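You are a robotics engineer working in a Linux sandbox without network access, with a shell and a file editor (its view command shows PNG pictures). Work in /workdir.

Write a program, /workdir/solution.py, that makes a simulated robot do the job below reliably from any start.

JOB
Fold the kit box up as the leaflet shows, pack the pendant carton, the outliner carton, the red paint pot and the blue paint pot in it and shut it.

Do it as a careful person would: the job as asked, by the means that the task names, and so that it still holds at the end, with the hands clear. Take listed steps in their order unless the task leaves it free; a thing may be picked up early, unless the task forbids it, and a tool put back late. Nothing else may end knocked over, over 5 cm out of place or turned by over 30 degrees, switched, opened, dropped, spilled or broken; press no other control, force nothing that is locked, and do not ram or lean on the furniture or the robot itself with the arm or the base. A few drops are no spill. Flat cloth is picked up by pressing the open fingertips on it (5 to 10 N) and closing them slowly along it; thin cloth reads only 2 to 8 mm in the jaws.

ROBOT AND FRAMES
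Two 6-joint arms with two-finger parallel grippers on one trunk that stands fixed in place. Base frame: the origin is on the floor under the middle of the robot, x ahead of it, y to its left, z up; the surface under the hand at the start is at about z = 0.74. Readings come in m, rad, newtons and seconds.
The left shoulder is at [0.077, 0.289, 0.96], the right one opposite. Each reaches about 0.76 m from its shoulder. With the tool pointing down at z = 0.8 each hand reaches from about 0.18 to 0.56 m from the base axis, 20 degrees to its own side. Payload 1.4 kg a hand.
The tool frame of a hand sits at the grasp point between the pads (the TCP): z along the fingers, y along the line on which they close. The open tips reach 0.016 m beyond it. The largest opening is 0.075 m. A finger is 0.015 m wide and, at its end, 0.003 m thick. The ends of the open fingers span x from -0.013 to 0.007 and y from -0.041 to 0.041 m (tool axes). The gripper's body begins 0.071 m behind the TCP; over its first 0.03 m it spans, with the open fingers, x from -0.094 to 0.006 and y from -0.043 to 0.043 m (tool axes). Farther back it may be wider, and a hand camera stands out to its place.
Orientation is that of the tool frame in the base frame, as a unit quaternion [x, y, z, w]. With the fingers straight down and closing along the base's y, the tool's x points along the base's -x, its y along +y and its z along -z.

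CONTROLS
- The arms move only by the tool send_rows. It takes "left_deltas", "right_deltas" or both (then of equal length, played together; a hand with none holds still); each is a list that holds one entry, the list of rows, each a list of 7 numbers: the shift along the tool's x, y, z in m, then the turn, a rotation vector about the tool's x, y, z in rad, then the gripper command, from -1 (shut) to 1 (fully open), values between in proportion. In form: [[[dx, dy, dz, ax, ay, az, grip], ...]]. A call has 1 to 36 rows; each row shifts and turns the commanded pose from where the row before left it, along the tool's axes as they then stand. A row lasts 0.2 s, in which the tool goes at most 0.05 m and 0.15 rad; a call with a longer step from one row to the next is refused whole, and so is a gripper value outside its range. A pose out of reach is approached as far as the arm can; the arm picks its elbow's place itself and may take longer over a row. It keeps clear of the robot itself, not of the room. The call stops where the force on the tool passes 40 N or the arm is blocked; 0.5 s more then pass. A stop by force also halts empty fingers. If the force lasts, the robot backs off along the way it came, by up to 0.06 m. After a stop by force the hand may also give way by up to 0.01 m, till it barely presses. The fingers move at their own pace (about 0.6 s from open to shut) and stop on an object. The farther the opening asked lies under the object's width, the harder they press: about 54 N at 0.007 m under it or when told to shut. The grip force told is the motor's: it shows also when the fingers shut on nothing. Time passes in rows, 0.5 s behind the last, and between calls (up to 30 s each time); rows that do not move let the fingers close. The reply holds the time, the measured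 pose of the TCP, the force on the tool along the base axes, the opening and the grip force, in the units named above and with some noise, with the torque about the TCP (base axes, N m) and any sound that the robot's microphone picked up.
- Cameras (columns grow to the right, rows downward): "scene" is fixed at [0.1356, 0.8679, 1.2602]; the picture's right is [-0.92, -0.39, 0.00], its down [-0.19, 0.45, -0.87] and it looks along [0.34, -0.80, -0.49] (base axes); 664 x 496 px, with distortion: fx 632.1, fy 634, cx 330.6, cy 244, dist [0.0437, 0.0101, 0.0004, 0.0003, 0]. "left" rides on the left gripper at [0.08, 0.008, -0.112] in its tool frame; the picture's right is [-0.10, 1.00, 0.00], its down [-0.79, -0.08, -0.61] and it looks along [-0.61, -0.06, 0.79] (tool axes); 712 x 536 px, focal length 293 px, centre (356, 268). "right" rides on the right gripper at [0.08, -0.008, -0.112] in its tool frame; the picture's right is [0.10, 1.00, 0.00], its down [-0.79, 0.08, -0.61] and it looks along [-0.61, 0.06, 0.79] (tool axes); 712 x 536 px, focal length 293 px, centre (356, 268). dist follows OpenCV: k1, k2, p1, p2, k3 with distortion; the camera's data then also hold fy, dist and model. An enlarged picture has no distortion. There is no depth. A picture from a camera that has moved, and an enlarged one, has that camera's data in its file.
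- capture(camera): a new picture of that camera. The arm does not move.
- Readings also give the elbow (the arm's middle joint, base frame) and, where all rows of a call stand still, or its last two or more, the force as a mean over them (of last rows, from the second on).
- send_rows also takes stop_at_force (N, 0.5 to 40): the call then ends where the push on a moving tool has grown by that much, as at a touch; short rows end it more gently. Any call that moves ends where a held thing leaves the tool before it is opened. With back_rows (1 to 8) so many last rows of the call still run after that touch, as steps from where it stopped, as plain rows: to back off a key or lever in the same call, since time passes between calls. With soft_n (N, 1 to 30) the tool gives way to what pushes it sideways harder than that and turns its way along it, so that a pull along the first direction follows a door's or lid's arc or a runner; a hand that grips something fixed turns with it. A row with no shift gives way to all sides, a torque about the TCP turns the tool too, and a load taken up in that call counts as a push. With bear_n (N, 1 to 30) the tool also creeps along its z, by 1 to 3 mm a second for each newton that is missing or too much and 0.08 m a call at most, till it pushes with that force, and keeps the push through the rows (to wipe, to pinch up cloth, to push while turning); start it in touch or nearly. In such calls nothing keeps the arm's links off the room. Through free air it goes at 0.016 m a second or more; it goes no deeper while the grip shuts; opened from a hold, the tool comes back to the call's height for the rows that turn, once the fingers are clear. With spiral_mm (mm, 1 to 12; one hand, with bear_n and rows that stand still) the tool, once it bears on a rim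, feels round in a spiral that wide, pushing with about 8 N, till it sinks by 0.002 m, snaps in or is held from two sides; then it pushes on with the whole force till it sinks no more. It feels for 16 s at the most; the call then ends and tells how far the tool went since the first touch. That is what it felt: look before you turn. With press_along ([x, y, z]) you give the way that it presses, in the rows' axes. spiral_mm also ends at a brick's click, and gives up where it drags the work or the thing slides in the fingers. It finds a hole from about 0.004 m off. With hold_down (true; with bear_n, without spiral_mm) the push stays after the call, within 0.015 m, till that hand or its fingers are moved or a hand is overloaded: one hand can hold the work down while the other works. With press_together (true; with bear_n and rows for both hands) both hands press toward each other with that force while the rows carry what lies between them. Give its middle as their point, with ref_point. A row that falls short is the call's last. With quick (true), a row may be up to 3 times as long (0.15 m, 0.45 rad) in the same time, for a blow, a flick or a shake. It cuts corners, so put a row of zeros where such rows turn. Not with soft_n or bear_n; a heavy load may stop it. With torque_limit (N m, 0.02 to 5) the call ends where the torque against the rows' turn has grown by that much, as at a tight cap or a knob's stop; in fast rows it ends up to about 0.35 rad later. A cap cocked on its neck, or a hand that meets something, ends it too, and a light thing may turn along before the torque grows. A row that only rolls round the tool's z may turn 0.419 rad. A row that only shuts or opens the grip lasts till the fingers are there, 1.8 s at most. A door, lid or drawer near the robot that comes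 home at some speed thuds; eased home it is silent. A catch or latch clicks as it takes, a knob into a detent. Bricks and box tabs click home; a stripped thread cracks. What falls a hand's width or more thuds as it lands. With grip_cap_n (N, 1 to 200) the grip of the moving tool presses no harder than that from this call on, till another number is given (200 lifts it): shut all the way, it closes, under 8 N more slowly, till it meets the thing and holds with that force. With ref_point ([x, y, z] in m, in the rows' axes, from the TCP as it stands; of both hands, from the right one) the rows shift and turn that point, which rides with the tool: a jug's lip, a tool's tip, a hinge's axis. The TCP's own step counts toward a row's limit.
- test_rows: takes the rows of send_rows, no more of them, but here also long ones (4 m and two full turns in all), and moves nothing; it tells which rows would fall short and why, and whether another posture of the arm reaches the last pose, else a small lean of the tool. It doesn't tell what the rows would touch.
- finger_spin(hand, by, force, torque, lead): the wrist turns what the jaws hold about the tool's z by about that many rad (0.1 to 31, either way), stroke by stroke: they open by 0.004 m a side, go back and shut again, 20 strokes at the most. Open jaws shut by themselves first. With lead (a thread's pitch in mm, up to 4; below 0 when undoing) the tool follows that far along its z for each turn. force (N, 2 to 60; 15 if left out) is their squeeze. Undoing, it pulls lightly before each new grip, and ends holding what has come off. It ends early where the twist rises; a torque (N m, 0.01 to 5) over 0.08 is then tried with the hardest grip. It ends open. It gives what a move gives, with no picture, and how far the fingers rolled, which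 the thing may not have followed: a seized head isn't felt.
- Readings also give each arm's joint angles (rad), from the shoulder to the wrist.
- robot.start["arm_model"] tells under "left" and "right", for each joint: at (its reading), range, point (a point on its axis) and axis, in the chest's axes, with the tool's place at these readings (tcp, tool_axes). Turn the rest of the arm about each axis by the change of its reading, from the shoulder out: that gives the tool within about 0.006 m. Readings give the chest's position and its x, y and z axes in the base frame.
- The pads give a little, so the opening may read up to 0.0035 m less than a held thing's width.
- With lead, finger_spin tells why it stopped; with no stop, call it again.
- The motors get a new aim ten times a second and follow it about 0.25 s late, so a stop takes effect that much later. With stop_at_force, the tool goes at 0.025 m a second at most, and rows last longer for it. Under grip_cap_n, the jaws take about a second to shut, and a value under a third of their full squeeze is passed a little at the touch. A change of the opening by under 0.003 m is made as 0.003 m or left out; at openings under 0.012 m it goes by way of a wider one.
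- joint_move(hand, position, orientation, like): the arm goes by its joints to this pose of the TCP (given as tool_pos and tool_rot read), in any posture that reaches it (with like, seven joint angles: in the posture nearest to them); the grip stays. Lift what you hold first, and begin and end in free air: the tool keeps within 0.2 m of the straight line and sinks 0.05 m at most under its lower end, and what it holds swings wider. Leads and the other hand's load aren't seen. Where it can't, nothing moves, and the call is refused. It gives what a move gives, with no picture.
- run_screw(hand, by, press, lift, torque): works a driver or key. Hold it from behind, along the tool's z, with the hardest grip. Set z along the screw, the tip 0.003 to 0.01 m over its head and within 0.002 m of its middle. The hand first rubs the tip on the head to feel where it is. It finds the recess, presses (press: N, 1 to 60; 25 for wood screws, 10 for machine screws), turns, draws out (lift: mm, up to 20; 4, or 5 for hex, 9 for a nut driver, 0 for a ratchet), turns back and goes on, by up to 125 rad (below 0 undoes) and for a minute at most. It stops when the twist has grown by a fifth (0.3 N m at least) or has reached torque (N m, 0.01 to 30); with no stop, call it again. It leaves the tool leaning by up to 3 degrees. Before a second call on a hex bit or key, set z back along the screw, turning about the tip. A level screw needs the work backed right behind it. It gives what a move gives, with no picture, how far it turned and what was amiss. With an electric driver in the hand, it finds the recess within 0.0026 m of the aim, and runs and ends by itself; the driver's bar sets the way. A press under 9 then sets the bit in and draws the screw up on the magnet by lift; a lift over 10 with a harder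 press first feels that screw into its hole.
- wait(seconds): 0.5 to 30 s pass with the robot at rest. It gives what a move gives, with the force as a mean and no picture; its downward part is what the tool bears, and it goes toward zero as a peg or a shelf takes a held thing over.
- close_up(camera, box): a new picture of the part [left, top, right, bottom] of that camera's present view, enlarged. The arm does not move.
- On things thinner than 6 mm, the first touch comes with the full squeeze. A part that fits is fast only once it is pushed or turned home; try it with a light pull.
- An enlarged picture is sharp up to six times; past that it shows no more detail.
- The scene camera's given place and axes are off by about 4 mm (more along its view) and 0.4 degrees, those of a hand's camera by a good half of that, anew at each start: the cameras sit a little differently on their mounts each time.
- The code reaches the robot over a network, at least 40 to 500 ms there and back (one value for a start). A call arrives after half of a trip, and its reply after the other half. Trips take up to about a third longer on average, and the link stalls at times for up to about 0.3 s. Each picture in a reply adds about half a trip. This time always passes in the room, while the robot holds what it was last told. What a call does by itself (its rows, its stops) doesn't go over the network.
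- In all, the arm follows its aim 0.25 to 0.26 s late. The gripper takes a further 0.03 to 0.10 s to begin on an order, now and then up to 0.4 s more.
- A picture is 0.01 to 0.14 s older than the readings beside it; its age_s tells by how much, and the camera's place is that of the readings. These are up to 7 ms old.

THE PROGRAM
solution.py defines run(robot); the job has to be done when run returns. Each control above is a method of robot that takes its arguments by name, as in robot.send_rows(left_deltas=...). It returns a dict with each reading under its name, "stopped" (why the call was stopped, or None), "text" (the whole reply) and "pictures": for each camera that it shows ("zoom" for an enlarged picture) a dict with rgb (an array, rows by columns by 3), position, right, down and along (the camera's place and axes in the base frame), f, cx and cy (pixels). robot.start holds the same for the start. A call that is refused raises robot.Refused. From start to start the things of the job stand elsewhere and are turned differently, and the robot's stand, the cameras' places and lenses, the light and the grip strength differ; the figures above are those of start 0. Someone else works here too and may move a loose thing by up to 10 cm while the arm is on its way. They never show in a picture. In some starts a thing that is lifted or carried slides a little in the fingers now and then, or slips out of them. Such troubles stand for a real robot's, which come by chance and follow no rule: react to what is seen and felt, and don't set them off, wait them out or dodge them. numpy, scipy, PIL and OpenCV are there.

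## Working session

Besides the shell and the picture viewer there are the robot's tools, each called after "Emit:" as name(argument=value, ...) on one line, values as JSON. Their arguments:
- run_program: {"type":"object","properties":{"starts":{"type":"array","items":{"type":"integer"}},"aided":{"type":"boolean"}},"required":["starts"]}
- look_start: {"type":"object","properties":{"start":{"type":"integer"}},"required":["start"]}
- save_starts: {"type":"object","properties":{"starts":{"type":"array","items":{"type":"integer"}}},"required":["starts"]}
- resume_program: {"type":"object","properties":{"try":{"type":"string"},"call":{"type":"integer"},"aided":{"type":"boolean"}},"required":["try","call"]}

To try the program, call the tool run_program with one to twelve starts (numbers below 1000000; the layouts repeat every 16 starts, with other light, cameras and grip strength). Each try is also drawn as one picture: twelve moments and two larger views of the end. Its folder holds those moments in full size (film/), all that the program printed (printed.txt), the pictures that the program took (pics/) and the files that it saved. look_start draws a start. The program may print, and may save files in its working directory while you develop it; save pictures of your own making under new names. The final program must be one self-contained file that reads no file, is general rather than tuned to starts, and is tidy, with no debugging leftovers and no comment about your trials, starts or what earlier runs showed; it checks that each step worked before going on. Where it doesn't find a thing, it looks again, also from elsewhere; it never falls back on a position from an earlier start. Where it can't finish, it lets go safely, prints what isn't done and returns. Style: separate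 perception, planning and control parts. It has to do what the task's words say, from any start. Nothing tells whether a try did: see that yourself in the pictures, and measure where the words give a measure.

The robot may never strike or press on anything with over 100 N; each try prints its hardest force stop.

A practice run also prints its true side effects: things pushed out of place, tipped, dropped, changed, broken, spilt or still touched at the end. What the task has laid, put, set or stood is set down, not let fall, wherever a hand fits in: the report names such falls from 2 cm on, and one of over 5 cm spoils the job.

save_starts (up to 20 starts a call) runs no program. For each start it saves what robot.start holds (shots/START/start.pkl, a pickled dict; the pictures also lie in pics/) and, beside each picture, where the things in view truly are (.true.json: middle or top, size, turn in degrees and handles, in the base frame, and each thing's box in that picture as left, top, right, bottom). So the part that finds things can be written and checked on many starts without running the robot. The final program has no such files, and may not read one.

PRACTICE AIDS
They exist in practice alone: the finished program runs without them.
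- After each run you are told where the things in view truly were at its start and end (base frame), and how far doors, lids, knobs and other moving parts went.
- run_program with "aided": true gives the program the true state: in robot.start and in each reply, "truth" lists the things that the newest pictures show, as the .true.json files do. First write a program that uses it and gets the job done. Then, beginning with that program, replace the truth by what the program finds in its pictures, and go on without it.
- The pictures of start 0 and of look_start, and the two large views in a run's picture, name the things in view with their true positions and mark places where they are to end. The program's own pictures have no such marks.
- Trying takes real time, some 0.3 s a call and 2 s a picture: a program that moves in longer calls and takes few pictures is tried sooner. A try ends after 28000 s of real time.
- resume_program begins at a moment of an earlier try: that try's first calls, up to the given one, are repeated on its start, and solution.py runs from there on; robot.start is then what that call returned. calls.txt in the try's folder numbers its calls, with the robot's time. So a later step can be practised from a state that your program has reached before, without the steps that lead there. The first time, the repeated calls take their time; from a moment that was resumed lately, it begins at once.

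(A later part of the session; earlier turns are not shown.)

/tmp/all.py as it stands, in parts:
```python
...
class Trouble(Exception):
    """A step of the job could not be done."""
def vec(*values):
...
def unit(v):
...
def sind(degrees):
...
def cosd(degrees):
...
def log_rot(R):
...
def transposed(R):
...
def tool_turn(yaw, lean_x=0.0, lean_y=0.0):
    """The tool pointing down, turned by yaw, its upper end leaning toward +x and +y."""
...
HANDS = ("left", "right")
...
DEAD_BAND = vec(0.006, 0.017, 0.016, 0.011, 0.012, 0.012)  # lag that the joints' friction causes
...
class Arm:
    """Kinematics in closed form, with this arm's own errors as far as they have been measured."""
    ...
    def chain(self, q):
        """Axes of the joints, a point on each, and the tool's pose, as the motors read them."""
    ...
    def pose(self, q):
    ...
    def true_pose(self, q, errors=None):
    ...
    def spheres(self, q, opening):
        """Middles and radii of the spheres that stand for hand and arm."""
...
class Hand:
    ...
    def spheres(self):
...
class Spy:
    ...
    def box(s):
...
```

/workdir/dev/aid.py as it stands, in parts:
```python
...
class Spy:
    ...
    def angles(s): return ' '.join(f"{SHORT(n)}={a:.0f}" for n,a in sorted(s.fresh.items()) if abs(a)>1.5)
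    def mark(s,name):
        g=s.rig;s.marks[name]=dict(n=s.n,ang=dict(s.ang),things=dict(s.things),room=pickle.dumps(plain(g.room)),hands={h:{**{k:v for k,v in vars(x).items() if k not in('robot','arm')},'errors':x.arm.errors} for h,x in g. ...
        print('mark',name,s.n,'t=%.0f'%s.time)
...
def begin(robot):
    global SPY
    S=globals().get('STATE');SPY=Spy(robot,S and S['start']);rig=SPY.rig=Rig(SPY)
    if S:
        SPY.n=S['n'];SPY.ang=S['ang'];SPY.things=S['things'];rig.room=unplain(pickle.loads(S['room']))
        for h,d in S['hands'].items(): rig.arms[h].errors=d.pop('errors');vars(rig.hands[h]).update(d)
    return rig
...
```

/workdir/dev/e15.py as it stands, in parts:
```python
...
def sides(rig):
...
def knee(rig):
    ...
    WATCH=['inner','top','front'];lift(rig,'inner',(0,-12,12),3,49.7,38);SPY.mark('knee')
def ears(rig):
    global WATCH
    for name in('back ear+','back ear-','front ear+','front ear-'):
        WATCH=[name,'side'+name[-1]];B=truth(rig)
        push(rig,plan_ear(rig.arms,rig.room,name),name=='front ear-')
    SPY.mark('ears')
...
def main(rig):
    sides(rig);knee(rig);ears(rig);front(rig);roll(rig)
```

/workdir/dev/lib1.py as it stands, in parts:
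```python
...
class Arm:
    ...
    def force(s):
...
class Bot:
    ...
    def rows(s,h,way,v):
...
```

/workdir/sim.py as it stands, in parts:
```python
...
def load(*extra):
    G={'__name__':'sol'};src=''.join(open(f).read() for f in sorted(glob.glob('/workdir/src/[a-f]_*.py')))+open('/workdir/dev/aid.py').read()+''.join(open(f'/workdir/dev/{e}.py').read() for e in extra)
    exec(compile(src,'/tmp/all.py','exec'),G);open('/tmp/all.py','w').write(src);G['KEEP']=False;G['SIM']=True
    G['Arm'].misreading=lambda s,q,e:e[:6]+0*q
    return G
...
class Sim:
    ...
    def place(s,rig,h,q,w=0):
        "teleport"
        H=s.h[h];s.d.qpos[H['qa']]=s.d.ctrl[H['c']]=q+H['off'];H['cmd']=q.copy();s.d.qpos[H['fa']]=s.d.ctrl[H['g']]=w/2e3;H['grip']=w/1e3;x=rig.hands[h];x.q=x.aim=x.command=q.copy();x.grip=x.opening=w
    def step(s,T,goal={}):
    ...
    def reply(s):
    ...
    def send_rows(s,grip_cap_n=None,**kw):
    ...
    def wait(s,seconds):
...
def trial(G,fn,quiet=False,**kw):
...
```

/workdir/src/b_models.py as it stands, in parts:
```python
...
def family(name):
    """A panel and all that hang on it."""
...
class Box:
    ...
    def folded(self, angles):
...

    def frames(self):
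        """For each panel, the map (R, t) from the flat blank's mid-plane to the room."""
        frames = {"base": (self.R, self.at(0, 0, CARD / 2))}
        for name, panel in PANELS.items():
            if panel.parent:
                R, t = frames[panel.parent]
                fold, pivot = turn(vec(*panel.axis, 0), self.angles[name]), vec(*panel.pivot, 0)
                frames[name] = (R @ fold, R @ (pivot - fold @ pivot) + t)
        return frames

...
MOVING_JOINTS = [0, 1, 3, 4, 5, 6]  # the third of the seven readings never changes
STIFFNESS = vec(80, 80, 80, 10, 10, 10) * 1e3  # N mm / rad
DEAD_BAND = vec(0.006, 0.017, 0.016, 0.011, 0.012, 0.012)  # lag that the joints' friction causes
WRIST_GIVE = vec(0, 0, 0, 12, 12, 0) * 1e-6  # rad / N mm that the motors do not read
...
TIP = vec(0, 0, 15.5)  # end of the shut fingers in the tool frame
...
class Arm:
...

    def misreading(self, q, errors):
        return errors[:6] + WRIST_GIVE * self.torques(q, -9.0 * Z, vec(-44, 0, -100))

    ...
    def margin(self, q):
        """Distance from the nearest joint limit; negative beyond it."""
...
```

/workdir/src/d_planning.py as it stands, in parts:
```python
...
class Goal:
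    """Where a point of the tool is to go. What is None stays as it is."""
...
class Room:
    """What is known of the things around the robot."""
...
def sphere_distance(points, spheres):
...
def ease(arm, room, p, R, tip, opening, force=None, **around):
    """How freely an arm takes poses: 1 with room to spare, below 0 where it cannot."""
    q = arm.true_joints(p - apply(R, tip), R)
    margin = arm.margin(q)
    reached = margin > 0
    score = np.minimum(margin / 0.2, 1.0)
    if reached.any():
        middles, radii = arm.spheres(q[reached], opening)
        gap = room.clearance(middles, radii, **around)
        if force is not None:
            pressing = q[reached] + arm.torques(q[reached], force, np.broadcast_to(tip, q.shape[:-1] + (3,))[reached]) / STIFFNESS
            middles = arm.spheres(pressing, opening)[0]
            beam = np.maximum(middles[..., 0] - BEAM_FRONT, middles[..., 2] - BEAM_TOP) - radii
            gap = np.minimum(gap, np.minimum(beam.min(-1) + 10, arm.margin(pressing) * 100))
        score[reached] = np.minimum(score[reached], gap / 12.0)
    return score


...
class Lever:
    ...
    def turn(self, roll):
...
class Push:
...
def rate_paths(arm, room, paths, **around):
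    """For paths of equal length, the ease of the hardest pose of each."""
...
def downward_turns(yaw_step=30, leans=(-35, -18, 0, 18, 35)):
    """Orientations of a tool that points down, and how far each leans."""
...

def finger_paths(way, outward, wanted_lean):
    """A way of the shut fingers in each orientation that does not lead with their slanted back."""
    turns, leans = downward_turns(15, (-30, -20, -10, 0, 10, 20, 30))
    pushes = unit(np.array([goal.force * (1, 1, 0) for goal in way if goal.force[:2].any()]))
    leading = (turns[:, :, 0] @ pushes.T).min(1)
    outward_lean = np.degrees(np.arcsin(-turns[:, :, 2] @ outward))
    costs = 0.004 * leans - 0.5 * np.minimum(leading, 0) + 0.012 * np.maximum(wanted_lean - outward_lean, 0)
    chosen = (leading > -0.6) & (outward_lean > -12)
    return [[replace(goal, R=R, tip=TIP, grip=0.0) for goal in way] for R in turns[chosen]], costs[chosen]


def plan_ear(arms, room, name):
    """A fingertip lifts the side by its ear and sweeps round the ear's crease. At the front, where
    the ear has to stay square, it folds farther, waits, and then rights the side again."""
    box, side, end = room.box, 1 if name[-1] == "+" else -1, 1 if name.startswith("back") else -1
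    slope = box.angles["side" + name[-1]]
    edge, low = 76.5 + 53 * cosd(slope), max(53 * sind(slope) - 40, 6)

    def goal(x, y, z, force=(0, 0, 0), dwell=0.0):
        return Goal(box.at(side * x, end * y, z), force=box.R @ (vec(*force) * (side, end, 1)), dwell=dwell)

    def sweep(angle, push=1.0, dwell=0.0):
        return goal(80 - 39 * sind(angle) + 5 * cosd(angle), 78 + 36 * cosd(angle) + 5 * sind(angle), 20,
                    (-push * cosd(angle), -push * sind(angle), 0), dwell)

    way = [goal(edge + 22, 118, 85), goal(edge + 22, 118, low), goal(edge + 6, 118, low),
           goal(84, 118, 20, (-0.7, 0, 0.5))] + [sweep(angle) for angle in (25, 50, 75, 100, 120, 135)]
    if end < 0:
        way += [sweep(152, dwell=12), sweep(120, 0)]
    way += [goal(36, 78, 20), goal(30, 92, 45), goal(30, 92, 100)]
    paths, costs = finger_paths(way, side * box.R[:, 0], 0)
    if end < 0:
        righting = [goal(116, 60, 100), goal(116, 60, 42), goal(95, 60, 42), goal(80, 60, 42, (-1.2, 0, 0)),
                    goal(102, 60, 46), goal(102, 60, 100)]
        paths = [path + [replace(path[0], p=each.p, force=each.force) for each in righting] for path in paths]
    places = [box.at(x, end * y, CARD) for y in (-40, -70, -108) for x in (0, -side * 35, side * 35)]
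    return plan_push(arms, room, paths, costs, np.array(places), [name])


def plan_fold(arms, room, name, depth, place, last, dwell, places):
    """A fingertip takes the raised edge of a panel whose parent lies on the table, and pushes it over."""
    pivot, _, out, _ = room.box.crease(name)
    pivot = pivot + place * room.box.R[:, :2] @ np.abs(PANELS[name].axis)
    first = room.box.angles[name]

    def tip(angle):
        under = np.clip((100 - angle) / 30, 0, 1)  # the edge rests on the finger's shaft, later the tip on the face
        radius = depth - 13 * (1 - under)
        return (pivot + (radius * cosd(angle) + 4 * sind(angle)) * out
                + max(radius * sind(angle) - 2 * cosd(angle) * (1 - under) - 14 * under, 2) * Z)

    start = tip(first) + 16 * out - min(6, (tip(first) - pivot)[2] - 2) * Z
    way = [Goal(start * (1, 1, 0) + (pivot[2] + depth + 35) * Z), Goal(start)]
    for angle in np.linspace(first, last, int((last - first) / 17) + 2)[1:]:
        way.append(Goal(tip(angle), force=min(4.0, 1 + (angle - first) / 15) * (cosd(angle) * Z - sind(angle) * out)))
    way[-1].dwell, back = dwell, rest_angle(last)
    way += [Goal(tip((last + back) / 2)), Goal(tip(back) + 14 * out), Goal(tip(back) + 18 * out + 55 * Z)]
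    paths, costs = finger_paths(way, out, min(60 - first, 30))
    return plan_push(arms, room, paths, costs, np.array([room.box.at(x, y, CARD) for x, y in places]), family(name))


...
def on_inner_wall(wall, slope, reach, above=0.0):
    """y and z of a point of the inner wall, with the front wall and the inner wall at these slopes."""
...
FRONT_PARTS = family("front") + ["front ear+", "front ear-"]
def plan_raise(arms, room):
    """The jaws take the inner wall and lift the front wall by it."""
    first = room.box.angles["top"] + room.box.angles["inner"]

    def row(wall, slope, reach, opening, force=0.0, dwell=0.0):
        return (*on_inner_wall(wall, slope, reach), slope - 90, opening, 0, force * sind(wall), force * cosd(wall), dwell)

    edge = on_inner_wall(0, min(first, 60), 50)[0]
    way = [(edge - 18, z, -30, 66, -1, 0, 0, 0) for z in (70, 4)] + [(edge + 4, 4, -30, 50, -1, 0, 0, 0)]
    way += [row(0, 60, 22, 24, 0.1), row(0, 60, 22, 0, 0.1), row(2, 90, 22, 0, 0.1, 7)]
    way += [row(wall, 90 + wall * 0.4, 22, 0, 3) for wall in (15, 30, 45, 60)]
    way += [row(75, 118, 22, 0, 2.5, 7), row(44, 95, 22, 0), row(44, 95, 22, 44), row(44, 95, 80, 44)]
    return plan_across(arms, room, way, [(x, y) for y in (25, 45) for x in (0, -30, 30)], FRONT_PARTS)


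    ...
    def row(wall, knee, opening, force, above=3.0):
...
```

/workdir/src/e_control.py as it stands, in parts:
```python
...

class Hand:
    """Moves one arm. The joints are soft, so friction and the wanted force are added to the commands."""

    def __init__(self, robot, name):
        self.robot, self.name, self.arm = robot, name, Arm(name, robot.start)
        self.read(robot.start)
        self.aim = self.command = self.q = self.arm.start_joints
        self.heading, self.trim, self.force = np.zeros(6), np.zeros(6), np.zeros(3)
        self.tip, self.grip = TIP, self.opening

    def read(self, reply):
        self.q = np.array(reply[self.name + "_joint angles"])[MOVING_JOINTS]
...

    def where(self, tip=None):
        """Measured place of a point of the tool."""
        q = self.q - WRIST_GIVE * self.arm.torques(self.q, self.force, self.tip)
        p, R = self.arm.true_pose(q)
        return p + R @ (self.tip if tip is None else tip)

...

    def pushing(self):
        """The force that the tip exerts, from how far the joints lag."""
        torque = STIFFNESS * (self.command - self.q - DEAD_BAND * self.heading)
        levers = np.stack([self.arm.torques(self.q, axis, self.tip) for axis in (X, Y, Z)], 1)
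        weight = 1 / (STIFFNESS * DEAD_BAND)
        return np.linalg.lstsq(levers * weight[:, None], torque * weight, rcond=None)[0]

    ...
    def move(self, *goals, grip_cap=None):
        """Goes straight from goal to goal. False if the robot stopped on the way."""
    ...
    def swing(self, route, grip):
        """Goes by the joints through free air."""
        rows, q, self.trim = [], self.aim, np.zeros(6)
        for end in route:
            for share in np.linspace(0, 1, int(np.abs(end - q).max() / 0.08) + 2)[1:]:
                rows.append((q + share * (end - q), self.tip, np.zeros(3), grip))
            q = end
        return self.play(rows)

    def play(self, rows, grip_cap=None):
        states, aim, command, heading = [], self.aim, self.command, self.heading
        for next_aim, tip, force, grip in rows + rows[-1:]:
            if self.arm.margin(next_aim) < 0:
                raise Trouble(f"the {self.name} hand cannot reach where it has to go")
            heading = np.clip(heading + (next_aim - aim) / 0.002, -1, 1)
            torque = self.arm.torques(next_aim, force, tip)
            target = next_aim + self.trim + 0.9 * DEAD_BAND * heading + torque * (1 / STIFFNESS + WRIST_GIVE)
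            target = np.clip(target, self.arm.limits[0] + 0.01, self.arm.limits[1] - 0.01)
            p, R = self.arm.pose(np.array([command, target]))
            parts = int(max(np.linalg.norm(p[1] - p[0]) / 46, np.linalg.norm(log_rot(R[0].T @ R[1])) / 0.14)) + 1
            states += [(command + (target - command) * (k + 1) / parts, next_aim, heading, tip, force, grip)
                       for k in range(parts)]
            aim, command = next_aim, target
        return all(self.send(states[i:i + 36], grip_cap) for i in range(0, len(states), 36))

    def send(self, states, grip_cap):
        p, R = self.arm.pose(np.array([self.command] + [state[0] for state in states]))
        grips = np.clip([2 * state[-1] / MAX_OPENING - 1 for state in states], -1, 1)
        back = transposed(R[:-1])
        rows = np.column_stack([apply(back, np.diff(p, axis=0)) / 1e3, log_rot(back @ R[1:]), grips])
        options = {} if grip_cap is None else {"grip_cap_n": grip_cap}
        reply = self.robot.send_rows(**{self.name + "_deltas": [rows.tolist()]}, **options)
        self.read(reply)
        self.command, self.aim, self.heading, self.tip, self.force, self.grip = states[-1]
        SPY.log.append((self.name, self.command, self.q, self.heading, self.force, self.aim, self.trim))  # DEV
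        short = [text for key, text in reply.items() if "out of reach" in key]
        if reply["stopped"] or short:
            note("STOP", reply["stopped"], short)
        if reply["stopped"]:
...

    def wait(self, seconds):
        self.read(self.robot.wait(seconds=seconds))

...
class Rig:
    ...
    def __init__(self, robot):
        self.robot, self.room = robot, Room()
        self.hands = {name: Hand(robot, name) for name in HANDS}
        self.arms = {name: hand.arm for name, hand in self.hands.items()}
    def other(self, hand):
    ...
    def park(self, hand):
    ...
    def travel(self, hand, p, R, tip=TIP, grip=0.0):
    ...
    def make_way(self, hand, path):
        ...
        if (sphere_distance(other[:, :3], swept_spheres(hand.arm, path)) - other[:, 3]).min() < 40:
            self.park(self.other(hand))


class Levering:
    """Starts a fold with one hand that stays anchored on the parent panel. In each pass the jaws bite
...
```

View /workdir/runs/027_start9/film.png

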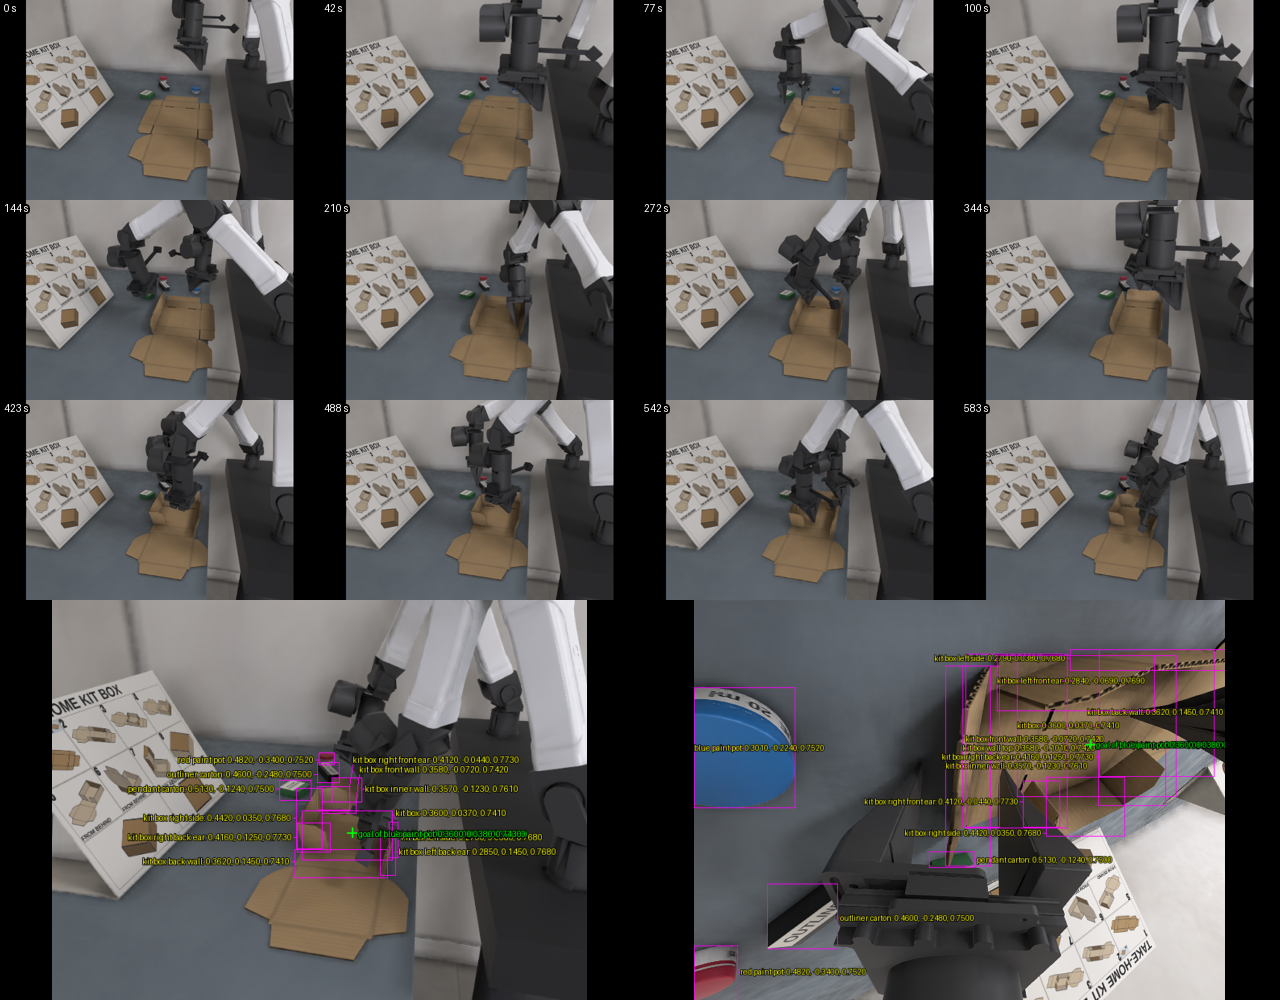

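```bash
cd /workdir
cat > t/a1.py <<'E'
import sys;sys.path.insert(0,'/workdir')
from sim import *
G=load();globals().update({k:v for k,v in G.items() if k[0]!='_' and k not in('load','run')})
D=pickle.load(open('/workdir/runs/027_start9/data.pkl','rb'));st=pickle.load(open('/workdir/shots/9/start.pkl','rb'))
A={h:Arm(h,st) for h in HANDS}
for h in A: A[h].errors=D['marks']['knee']['hands'][h]['errors']
last={}
for i,(h,c,q,hd,F,aim,trim) in enumerate(D['log']):
    last[h]=q
    if i>len(D['log'])-34 and len(last)==2:
        o='left' if h=='right' else 'right';m,r=A[h].spheres(q,0);g=sphere_distance(m,np.column_stack(A[o].spheres(last[o],0)))-r
        print(i,h[0],A[h].true_pose(q)[0].round(),np.round(q,2).tolist(),np.round((c-q)*1e3),hd,'gap %.0f@%d'%(g.min(),g.argmin()),'beam %.0f'%(np.maximum(m[:,0]-168,m[:,2]-858)-r).min()) if i%2==0 or i>len(D['log'])-8 else 0
E
python3 t/a1.py
```

```text
180 l [354.  77. 751.] [0.51, 0.68, 1.89, 0.41, 1.25, 0.06] [ 10.  90.  62. -22. 169. -21.] [ 1.  -1.   1.  -1.  -0.3  1. ] gap 368@69 beam 87
182 r [240. -83. 763.] [0.72, 0.39, 2.35, 0.43, 1.56, 1.78] [-4.  4.  1. 13. 19. -4.] [ 1.  1.  1. -1.  1.  1.] gap 119@69 beam 6
184 r [270. -83. 773.] [0.65, 0.41, 2.25, 0.5, 1.57, 1.72] [-14. -31. -24.  14.  18. -26.] [-1. -1. -1.  1.  1. -1.] gap 112@69 beam 34
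186 r [290. -77. 776.] [0.63, 0.48, 2.11, 0.6, 1.57, 1.69] [-13.  12. -36. -31.  -1. -13.] [-1.  1. -1.  1.  1. -1.] gap 91@69 beam 56
188 r [286. -71. 775.] [0.66, 0.56, 1.98, 0.75, 1.58, 1.7] [  18.   23.  -56. -192.  -30.   42.] [ 1.  1. -1.  1.  1.  1.] gap 71@69 beam 60
190 r [276. -51. 771.] [0.73, 0.59, 1.95, 0.77, 1.59, 1.78] [  20.   19.  -69. -292.  -54.   51.] [ 1.  1. -1.  1.  1.  1.] gap 55@69 beam 51
192 r [280. -41. 772.] [0.72, 0.59, 1.95, 0.72, 1.54, 1.77] [ -21.  -19.  -13. -151.   29.   -4.] [-1.  -1.   1.  -0.7  1.  -1. ] gap 53@69 beam 54
194 r [298. -62. 789.] [0.63, 0.53, 1.97, 0.74, 1.53, 1.68] [-18. -40. -44. -21.  47. -11.] [-1. -1. -1.  1.  1. -1.] gap 72@69 beam 71
196 r [235. -23. 852.] [0.87, 0.27, 2.05, 0.84, 1.56, 1.94] [  0. -30.  17.   1.  19.   2.] [ 1. -1.  1. -1.  1.  1.] gap 75@69 beam 49
198 r [257. -22. 796.] [0.82, 0.44, 2.08, 0.64, 1.56, 1.89] [-11.   9. -15.  25.  17. -23.] [-1.  1. -1.  1.  1. -1.] gap 66@69 beam 26
200 r [250. -24. 798.] [0.84, 0.42, 2.1, 0.65, 1.57, 1.91] [ -1. -29.  15.   4.  11.  -2.] [ 1. -1.  1. -1.  1.  1.] gap 69@69 beam 27
202 l [347.  78. 828.] [0.51, 0.5, 1.82, 0.68, 1.25, 0.07] [  9. -40. -14.  -2.   7.  14.] [ 1. -1. -1.  1.  0.  1.] gap 73@70 beam 82
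204 l [310.  95. 762.] [0.6, 0.32, 2.64, -0.42, 1.21, -0.81] [ 11.  12.   4. -41.  15. -12.] [ 1.  1.  1. -1. -1. -1.] gap 59@69 beam 62
206 l [315.  94. 759.] [0.6, 0.34, 2.62, -0.42, 1.2, -0.81] [ -5. -33.   6. -28.   9. -18.] [-1. -1.  1. -1. -1. -1.] gap 63@69 beam 67
207 l [328.  86. 766.] [0.59, 0.35, 2.57, -0.41, 1.2, -0.82] [ -2.   6.  -7.  -5.  13. -15.] [-1.  1. -1.  1. -1. -1.] gap 63@70 beam 77
208 l [330.  84. 757.] [0.59, 0.4, 2.59, -0.51, 1.19, -0.82] [  2.  25.   6.   2.  22. -13.] [-1.  1.  1. -1. -1. -1.] gap 64@70 beam 67
209 l [328.  83. 757.] [0.6, 0.39, 2.58, -0.46, 1.22, -0.82] [  8.  95.  74. 363.  88.  51.] [ 1.  -1.  -0.4  1.   1.   1. ] gap 59@70 beam 71
210 r [ 344. -130.  828.] [0.28, 0.31, 2.21, 0.31, 1.13, 0.39] [ -7. -15.  -3.  19. -15. -21.] [-1.  1.  1. -1. -1. -1.] gap 162@0 beam 49
211 r [ 339. -131.  770.] [0.27, 0.49, 2.27, 0.09, 1.11, 0.39] [ -2.   2.  11. -31.   4. -17.] [-1.  1.  1. -1. -1. -1.] gap 168@56 beam 46
212 r [ 343. -128.  767.] [0.29, 0.5, 2.25, 0.1, 1.15, 0.43] [ 33.  14. -14. -64.  -3.  12.] [ 1.  1. -1. -1.  1.  1.] gap 163@56 beam 49
```

```bash
cd /workdir; cat > t/a2.py <<'E'
import sys;sys.path.insert(0,'/workdir')
from sim import *
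G=load();globals().update({k:v for k,v in G.items() if k[0]!='_' and k not in('load','run')})
st=pickle.load(open('/workdir/shots/9/start.pkl','rb'));A={h:Arm(h,st) for h in HANDS}
L=[]
for f in sorted(glob.glob('/workdir/runs/02[0-7]*/data.pkl')): L+=[l for l in pickle.load(open(f,'rb'))['log'] if len(l)==7]
print(len(L))
d=[(np.linalg.norm(A[h].pose(c)[0]-A[h].pose(q)[0]),np.linalg.norm(log_rot(A[h].pose(c)[1].T@A[h].pose(q)[1]))) for h,c,q,*_ in L]
print(np.round(sorted(d)[-8:],2).tolist());print(np.round(sorted(x[1] for x in d)[-8:],2).tolist())
def grav(a,q):
    ax,pt,p,R=a.chain(q);ms=[(1.3,(pt[1]+pt[2])/2,2),(1.0,(pt[2]+pt[3])/2,3),(.45,pt[4],4),(.9,p+R@vec(-44,0,-110),6)]
    return sum(np.array([ax[j]@np.cross(c-pt[j],9.8*m*Z)*(j<n) for j in range(6)]) for m,c,n in ms)/1e3
np.set_printoptions(precision=2)
for h in HANDS:
    S=[l for l in L if l[0]==h and not l[4].any() and A[h].true_pose(l[2])[0][2]>800 and not l[6].any()]
    g=np.array([grav(A[h],l[2]) for l in S]);e=np.array([l[1]-l[2] for l in S])*1e3;hd=np.array([l[3] for l in S])
    for j in range(6):
        m=(abs(hd[:,j])>.99)&(abs(e[:,j])<60);M=np.c_[hd[m,j],hd[m,j]*abs(g[m,j]),g[m,j],np.ones(m.sum())];x=np.linalg.lstsq(M,e[m,j],rcond=None)[0]
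        print(h,j,m.sum(),x,'g',g[m,j].min().round(1),g[m,j].max().round(1),'rms %.1f'%np.std(e[m,j]-M@x),'was %.1f'%np.sqrt(np.mean((e[m,j]-900*DEAD_BAND[j]*hd[m,j])**2)))
E
python3 t/a2.py
```

```text
560
[[98.45, 0.35], [98.73, 0.28], [112.66, 0.37], [114.31, 0.38], [125.51, 0.44], [125.53, 0.38], [145.36, 0.46], [154.32, 0.56]]
[0.35, 0.36, 0.37, 0.38, 0.38, 0.44, 0.46, 0.56]
left 0 43 [7.21 0.   0.   0.23] g 0.0 0.0 rms 4.7 was 5.0
left 1 45 [ -1.91   2.61  -0.77 -14.54] g -11.5 -2.7 rms 12.6 was 15.7
left 2 45 [16.42 -0.63  6.98 21.5 ] g -4.7 -3.1 rms 12.8 was 14.9
left 3 45 [13.15 -1.07 24.21  3.9 ] g -0.8 0.5 rms 17.7 was 19.3
left 4 34 [  3.03 109.25 -77.35  -0.34] g -0.2 0.1 rms 8.9 was 10.1
left 5 43 [15.09 -0.   -0.    4.06] g -0.0 0.0 rms 7.7 was 9.5
right 0 37 [6.54 0.   0.   1.88] g 0.0 0.0 rms 5.6 was 6.0
right 1 40 [ -5.85   3.03  -0.79 -13.97] g -10.5 -2.9 rms 5.6 was 9.8
right 2 40 [24.93 -3.13  4.23 10.27] g -4.5 -3.3 rms 9.4 was 12.3
right 3 40 [ 8.59 20.13 -9.64 12.6 ] g -0.7 0.1 rms 5.3 was 14.1
right 4 40 [ 6.63 37.66 -2.   -1.18] g -0.2 0.1 rms 6.9 was 8.3
right 5 38 [13.39  0.    0.   -3.34] g -0.0 0.0 rms 7.7 was 8.9
```

```bash
cd /workdir; cat >> t/a2.py <<'E'
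S=[l for l in L if not l[4].any() and A[l[0]].true_pose(l[2])[0][2]>800 and not l[6].any()]
for lo,hi in((150,260),(260,320),(320,380),(380,440),(440,600)):
    T=[l for l in S if lo<np.linalg.norm((A[l[0]].chain(l[2])[1][4]-A[l[0]].chain(l[2])[1][0])[:2])<hi]
    print(lo,hi,len(T),[[round(np.median([1e3*(l[1]-l[2])[j] for l in T if l[3][j]*s>.99] or [99])) for s in(1,-1)] for j in range(6)])
E
python3 t/a2.py | tail -5
```

```text
150 260 25 [[14, -8], [5, -13], [-1, 7], [25, -18], [-2, -8], [17, -21]]
260 320 5 [[11, -7], [-4, -38], [5, -8], [-5, 5], [19, -13], [12, -12]]
320 380 35 [[6, -2], [13, -24], [8, -22], [24, 0], [6, -13], [17, -9]]
380 440 9 [[8, -7], [15, -25], [99, -21], [20, -14], [0, -9], [15, -11]]
440 600 11 [[7, -7], [19, -33], [99, -21], [19, 5], [15, -9], [11, -13]]
```

```bash
cd /workdir; python3 - <<'E'
s=open('src/b_models.py').read()
s=s.replace('''    def misreading(self''','''    def dead_band(self, q):
        """The lag from friction, which grows with the load on shoulder and elbow."""
        points = self.chain(q)[1]
        stretch = np.clip((np.linalg.norm((points[4] - points[0])[:2]) - 350) / 130, -1, 1)
        return DEAD_BAND * (1 + stretch * vec(0, 0.45, 0.3, 0, 0, 0))

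    def misreading(self''').replace("DEAD_BAND = vec(0.006, 0.017, 0.016, 0.011, 0.012, 0.012)","DEAD_BAND = vec(0.007, 0.018, 0.013, 0.012, 0.011, 0.013)")
open('src/b_models.py','w').write(s)
s=open('src/e_control.py').read()
s=s.replace("        self.tip, self.grip = TIP, self.opening\n","        self.tip, self.grip = TIP, self.opening\n        self.sag = vec(0, 0.005, 0.005, -0.005, 0, 0)  # refined after each swing through free air\n")
s=s.replace("torque = STIFFNESS * (self.command - self.q - DEAD_BAND * self.heading)","torque = STIFFNESS * self.lag()")
s=s.replace('''    def pushing(self):''','''    def lag(self):
        """How far the joints are behind their commands, beyond what friction and weight explain."""
        return self.command - self.q + self.sag - self.arm.dead_band(self.q) * self.heading

    def pushing(self):''')
s=s.replace('''            q = end
        return self.play(rows)''','''            q = end
        if not self.play(rows):
            return False
        self.sag = self.sag - 0.2 * np.clip(self.lag(), -0.015, 0.015)
        return True''')
s=s.replace("target = next_aim + self.trim + 0.9 * DEAD_BAND * heading + torque * (1 / STIFFNESS + WRIST_GIVE)","target = (next_aim + self.trim - self.sag + self.arm.dead_band(next_aim) * heading\n                      + torque * (1 / STIFFNESS + WRIST_GIVE))")
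open('src/e_control.py','w').write(s)
s=open('src/d_planning.py').read()
s=s.replace("""            gap = np.minimum(gap, np.minimum(beam.min(-1) + 10, arm.margin(pressing) * 100))
""","""            gap = np.minimum(gap, np.minimum(beam.min(-1) + 10, arm.margin(pressing) * 100))
            bent = pressing - q[reached]  # the robot stops when a joint is too far behind
            gap = np.minimum(gap, (0.42 - np.hypot(bent[:, 1:4].sum(1), bent[:, 4])) * 120)
""")
a=s.index('def finger_paths');b=s.index('def plan_ear')
s=s[:a]+'''def overhang(turns, direction):
    """How far the shut fingers, 45 mm up, are ahead of their tips when they move in a direction."""
    way = transposed(turns) @ direction
    ends, shaft = (np.array([(x, y, z) for x in (6, back) for y in (half, -half)])
                   for back, half, z in ((-7, 3, TIP[2]), (-49, 13, TIP[2] - 45)))
    return (way @ shaft.T).max(1) - (way @ ends.T).max(1)


def finger_paths(way, inward, trailing):
    """A way of the shut fingers in each fit orientation; going inward, their shafts should trail."""
    turns, leans = downward_turns(15, (-30, -20, -10, 0, 10, 20, 30))
    pushes = [unit(goal.force * (1, 1, 0)) for goal in way if goal.force[:2].any()]
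    worst = np.max([overhang(turns, push) for push in pushes], 0)
    shortfall = np.maximum(overhang(turns, inward) + trailing, 0)
    costs = 0.004 * leans + 0.01 * np.maximum(worst - 10, 0) + 0.02 * shortfall
    chosen = (worst < 36) & (shortfall < 28)
    return [[replace(goal, R=R, tip=TIP, grip=0.0) for goal in way] for R in turns[chosen]], costs[chosen]


'''+s[b:]
s=s.replace("finger_paths(way, side * box.R[:, 0], 0)","finger_paths(way, -side * box.R[:, 0], 10)").replace("finger_paths(way, out, min(60 - first, 30))","finger_paths(way, -out, np.clip(50 - first, -10, 25))")
s=s.replace("""5 * sind(angle), 20,
                    (-push * cosd(angle), -push * sind(angle), 0), dwell)""","""5 * sind(angle),
                    min(10 + angle / 8, 20), (-push * cosd(angle), -push * sind(angle), 0), dwell)""").replace("goal(84, 118, 20, (-0.7, 0, 0.5))","goal(82, 118, 10, (-0.7, 0, 0.5))").replace("edge, low = 76.5 + 53 * cosd(slope), max(53 * sind(slope) - 40, 6)","edge, low = 76.5 + 53 * cosd(slope), 10")
s=s.replace('''    edge = on_inner_wall(0, min(first, 60), 50)[0]
    way = [(edge - 18, z, -30, 66, -1, 0, 0, 0) for z in (70, 4)] + [(edge + 4, 4, -30, 50, -1, 0, 0, 0)]''','''    edge, height = on_inner_wall(0, min(first, 60), 50)
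    low = max(height - 24, 6)
    way = [(edge - 22, z, -30, 62, -1, 0, 0, 0) for z in (70, low)] + [(edge + 2, low, -30, 48, -1, 0, 0, 0)]''')
s=s.replace("[(x, y) for y in (25, 45) for x in (0, -30, 30)], FRONT_PARTS)","[(x, y) for y in (25, 42, 55) for x in (0, -30, 30)], FRONT_PARTS)")
s=s.replace("way += [row(wall, 90 + wall * 0.4, 22, 0, 3) for wall in (15, 30, 45, 60)]\n    way += [row(75, 118, 22, 0, 2.5, 7)","way += [row(wall, 90 + wall * 0.25, 22, 0, 3) for wall in (15, 30, 45, 60)]\n    way += [row(72, 108, 22, 0, 2.5, 7)")
open('src/d_planning.py','w').write(s)
s=open('dev/e15.py').read()
s=s.replace("sides(rig);knee(rig);ears(rig)","ears(rig)").replace("name=='front ear-')","name=='back ear-')")
open('dev/e16.py','w').write(s)
E
cat > t/t5.py <<'E'
import sys;sys.path.insert(0,'/workdir')
from sim import *
G=load('e16')
sim,out=trial(G,G['main'],mu=.5,quiet=True,pose=(360,37,-1),state={'side+':(150,80),'side-':(150,80),'inner':(90,46)});print(out)
E
python3 t/t5.py
```

```text
plan left 0.59 x[-0.2 -0.9  0.4] z[-0.2 -0.3 -0.9] hold [  0. -70.   3.] x[-0.5  0.9  0. ] z[ 0.  0. -1.]
be+=71 inner=42 s+=75 s-=76
plan left 0.43 x[ 0.   0.9 -0.5] z[ 0.2 -0.5 -0.9] hold [ -0. -70.   3.] x[-0.5 -0.9  0. ] z[ 0.  0. -1.]
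be+=69 be-=6 inner=41 s+=73 s-=79
plan right 0.34 x[-0.4  0.9  0. ] z[ 0.  0. -1.] hold [-35. 108.   3.] x[-0.4 -0.9  0. ] z[ 0.  0. -1.]
be+=68 be-=5 fe+=88 inner=40 s+=80 s-=74
plan right 0.05 x[ 0.2 -0.9 -0.3] z[ 0.1  0.4 -0.9] hold [ 0. 40.  3.] x[-0.9  0.4  0. ] z[ 0.  0. -1.]
be+=66 be-=5 fe+=85 fe-=8 inner=40 s+=75 s-=80
mark ears 105 t=161
plan right 0.73 x[-1.  -0.  -0.2] z[ 0.2 -0.1 -1. ] hold [-30.  55.   3.] x[-0.4 -0.9  0.3] z[ 0.  -0.3 -1. ]
be+=66 be-=6 front=36 fe+=84 fe-=54 inner=46 s+=73 s-=60
mark raised 129 t=195
plan right 0.94 x[-1. -0.  0.] z[-0.  0. -1.] hold [  0. 108.   3.] x[ 0.1 -1.   0. ] z[ 0.  0. -1.]
w 1.4 f 10.2
w 0.5 f 3.8
mark pinched 149 t=221
None
```

```bash
cd /workdir
python3 - <<'E'
s=open('src/e_control.py').read()
a=s.index('class Hand:');b=s.index('    def where(')
s=s[:a]+'''class Link:
    """Calls the robot and keeps its latest readings."""

    def __init__(self, robot):
        self.robot, self.reply = robot, robot.start

    def call(self, control, **arguments):
        self.reply = getattr(self.robot, control)(**arguments)
        return self.reply


class Hand:
    """Moves one arm. The joints are soft, so friction and the wanted force are added to the commands."""

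    def __init__(self, link, name):
        self.link, self.name, self.arm = link, name, Arm(name, link.robot.start)
        self.aim = self.command = self.arm.start_joints
        self.heading, self.trim, self.force = np.zeros(6), np.zeros(6), np.zeros(3)
        self.tip, self.grip = TIP, self.opening
        self.sag = vec(0, 0.005, 0.005, -0.005, 0, 0)  # refined after each swing through free air

    @property
    def q(self):
        return np.array(self.link.reply[self.name + "_joint angles"])[MOVING_JOINTS]

    @property
    def opening(self):
        return self.link.reply[self.name + "_opening"] * 1e3

    @property
    def squeeze(self):
        return self.link.reply[self.name + "_gripper_force"]

'''+s[b:]
s=s.replace('''        reply = self.robot.send_rows(**{self.name + "_deltas": [rows.tolist()]}, **options)
        self.read(reply)
''','''        reply = self.link.call("send_rows", **{self.name + "_deltas": [rows.tolist()]}, **options)
''').replace("self.read(self.robot.wait(seconds=seconds))",'self.link.call("wait", seconds=seconds)')
s=s.replace('''        self.robot, self.room = robot, Room()
        self.hands = {name: Hand(robot, name) for name in HANDS}''','''        self.link, self.room = Link(robot), Room()
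        self.hands = {name: Hand(self.link, name) for name in HANDS}''')
s=s.replace('''class Levering:''','''    def carry(self, plan):
        """Takes the blank by a raised panel and slides it to another place."""
        hand, first = self.hands[plan.hand], plan.path[0]
        self.park(self.other(hand))
        self.travel(hand, first.p, first.R, first.tip, first.grip)
        for part in (plan.path[1:3], plan.path[3:-2], plan.path[-2:]):
            if not hand.move(*part, grip_cap=20):
                raise Trouble(f"the {hand.name} hand was stopped")


class Levering:''').replace("self.park(self.other(hand))\n\n\n    def carry","self.park(self.other(hand))\n\n    def carry")
open('src/e_control.py','w').write(s)
s=open('src/b_models.py').read()
s=s.replace('''    def frames(self):''','''    @property
    def yaw(self):
        return np.degrees(np.arctan2(self.R[1, 0], self.R[0, 0]))

    def moved(self, x, y, yaw):
        return replace(self, R=turn(Z, yaw), origin=vec(x, y, self.origin[2]))

    def toward(self, other, share):
        """The box on its way to the place of another."""
        x, y, _ = self.origin + share * (other.origin - self.origin)
        return self.moved(x, y, self.yaw + share * ((other.yaw - self.yaw + 180) % 360 - 180))

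    def frames(self):''')
open('src/b_models.py','w').write(s)
s=open('src/d_planning.py').read()
s+='''

def plan_carry(arms, room, name, target):
    """The best way to pinch a raised side and slide the box to the target."""
    box, sign = room.box, 1 if name[-1] == "+" else -1
    slope = np.clip(box.angles[name], 62, 90)
    paths, costs = [], []
    for place, flip, aside in itertools.product((-45, 0, 45), (90, -90), (-25, -12, 0, 12, 25)):
        R = turn(Y, sign * (90 - slope)) @ turn(X, aside) @ tool_turn(flip)

        def goal(share, reach, opening):
            at = box.toward(target, share)
            return Goal(at.at(sign * (76.5 + reach * cosd(slope)), place, 2.5 + reach * sind(slope)), at.R @ R, TIP,
                        opening, speed=12)

        paths.append([goal(0, 90, 50), goal(0, 26, 50), goal(0, 26, 0), goal(0, 26, 0)]
                     + [goal(share, 26, 0) for share in np.linspace(0, 1, 7)[1:]] + [goal(1, 26, 50), goal(1, 90, 50)])
        costs.append(0.004 * abs(aside))
    plans = []
    for hand, arm in arms.items():
        scores = np.minimum(rate_paths(arm, room, [path[:3] for path in paths], ignore=family(name)),
                            rate_paths(arm, replace(room, box=None), paths)) - costs
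        plans.append(Push(hand, paths[scores.argmax()], None, scores.max()))
    return max(plans, key=lambda plan: plan.score)
'''
open('src/d_planning.py','w').write(s)
s=open('dev/aid.py').read()
s=s.replace("if k not in('robot','arm')","if k not in('link','arm')").replace("vars(rig.hands[h]).update(d)","vars(rig.hands[h]).update({k:v for k,v in d.items() if k not in('q','opening','squeeze')})\n        rig.link.reply=robot.start")
open('dev/aid.py','w').write(s)
s=open('sim.py').read()
s=s.replace("x.q=x.aim=x.command=q.copy();x.grip=x.opening=w","x.aim=x.command=q.copy();x.grip=w;rig.link.reply=s.reply()")
open('sim.py','w').write(s)
E
cat > t/s1.py <<'E'
import sys;sys.path.insert(0,'/workdir')
from sim import *
from multiprocessing import Pool
G=load();globals().update({k:v for k,v in G.items() if k[0]!='_' and k not in('load','run')})
st=pickle.load(open('/workdir/shots/9/start.pkl','rb'));A={h:Arm(h,st) for h in HANDS}
def box(x,y,yaw,ang): return Box(turn(Z,yaw),vec(x,y,740)).folded(ang)
def f(c):
    name,x,y,yaw=c
    return plan_ear(A,Room(box(x,y,yaw,{'side+':78,'side-':78,'inner':46})),name).score
if __name__=='__main__':
  with Pool(2) as P:
    for name in('front ear-','front ear+'):
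        for yaw in(-40,-20,0,20,40):
            print(name,yaw,' | '.join(' '.join('%4.1f'%max(s,-1) for s in P.map(f,[(name,x,y,yaw) for x in(330,360,390,420)])) for y in(-60,20,100)),flush=True)
E
time python3 t/s1.py
```

```text
front ear- -40 -1.0 -0.4 -0.2 -0.1 | -1.0 -0.4 -0.2 -0.2 | -1.0 -0.4 -0.2 -0.2
front ear- -20 -1.0 -0.1 -0.1 -0.1 | -1.0 -0.1 -0.1 -0.1 | -1.0 -0.1 -0.1 -0.0
front ear- 0 -0.0 -0.0  0.1  0.2 | -0.0 -0.0 -0.0 -0.0 | -0.0 -0.0  0.0  0.0
front ear- 20  0.3  0.3  0.3  0.3 |  0.2  0.2  0.2  0.3 | -0.0  0.1  0.2  0.2
front ear- 40  0.3  0.3  0.3  0.3 |  0.3  0.3  0.3  0.3 |  0.3  0.3  0.3  0.3
front ear+ -40 -0.0 -0.0 -0.0 -0.0 | -0.0 -0.0 -0.0 -0.0 | -0.0 -0.0 -0.0 -0.0
front ear+ -20  0.1  0.1  0.1  0.1 | -0.0 -0.0 -0.0 -0.0 | -0.0 -0.0 -0.0 -0.0
front ear+ 0  0.3  0.3  0.3  0.1 |  0.2  0.3  0.2  0.0 |  0.0  0.0 -0.0 -0.3
front ear+ 20  0.2  0.1  0.1 -0.1 |  0.3 -0.0 -0.1 -0.4 |  0.0 -0.1 -0.4 -0.8
front ear+ 40  0.1 -0.0 -0.2 -0.4 |  0.1 -0.1 -0.4 -1.0 |  0.3  0.1 -0.0 -0.4
real	4m15.586s
user	6m28.404s
sys	0m35.557s
```

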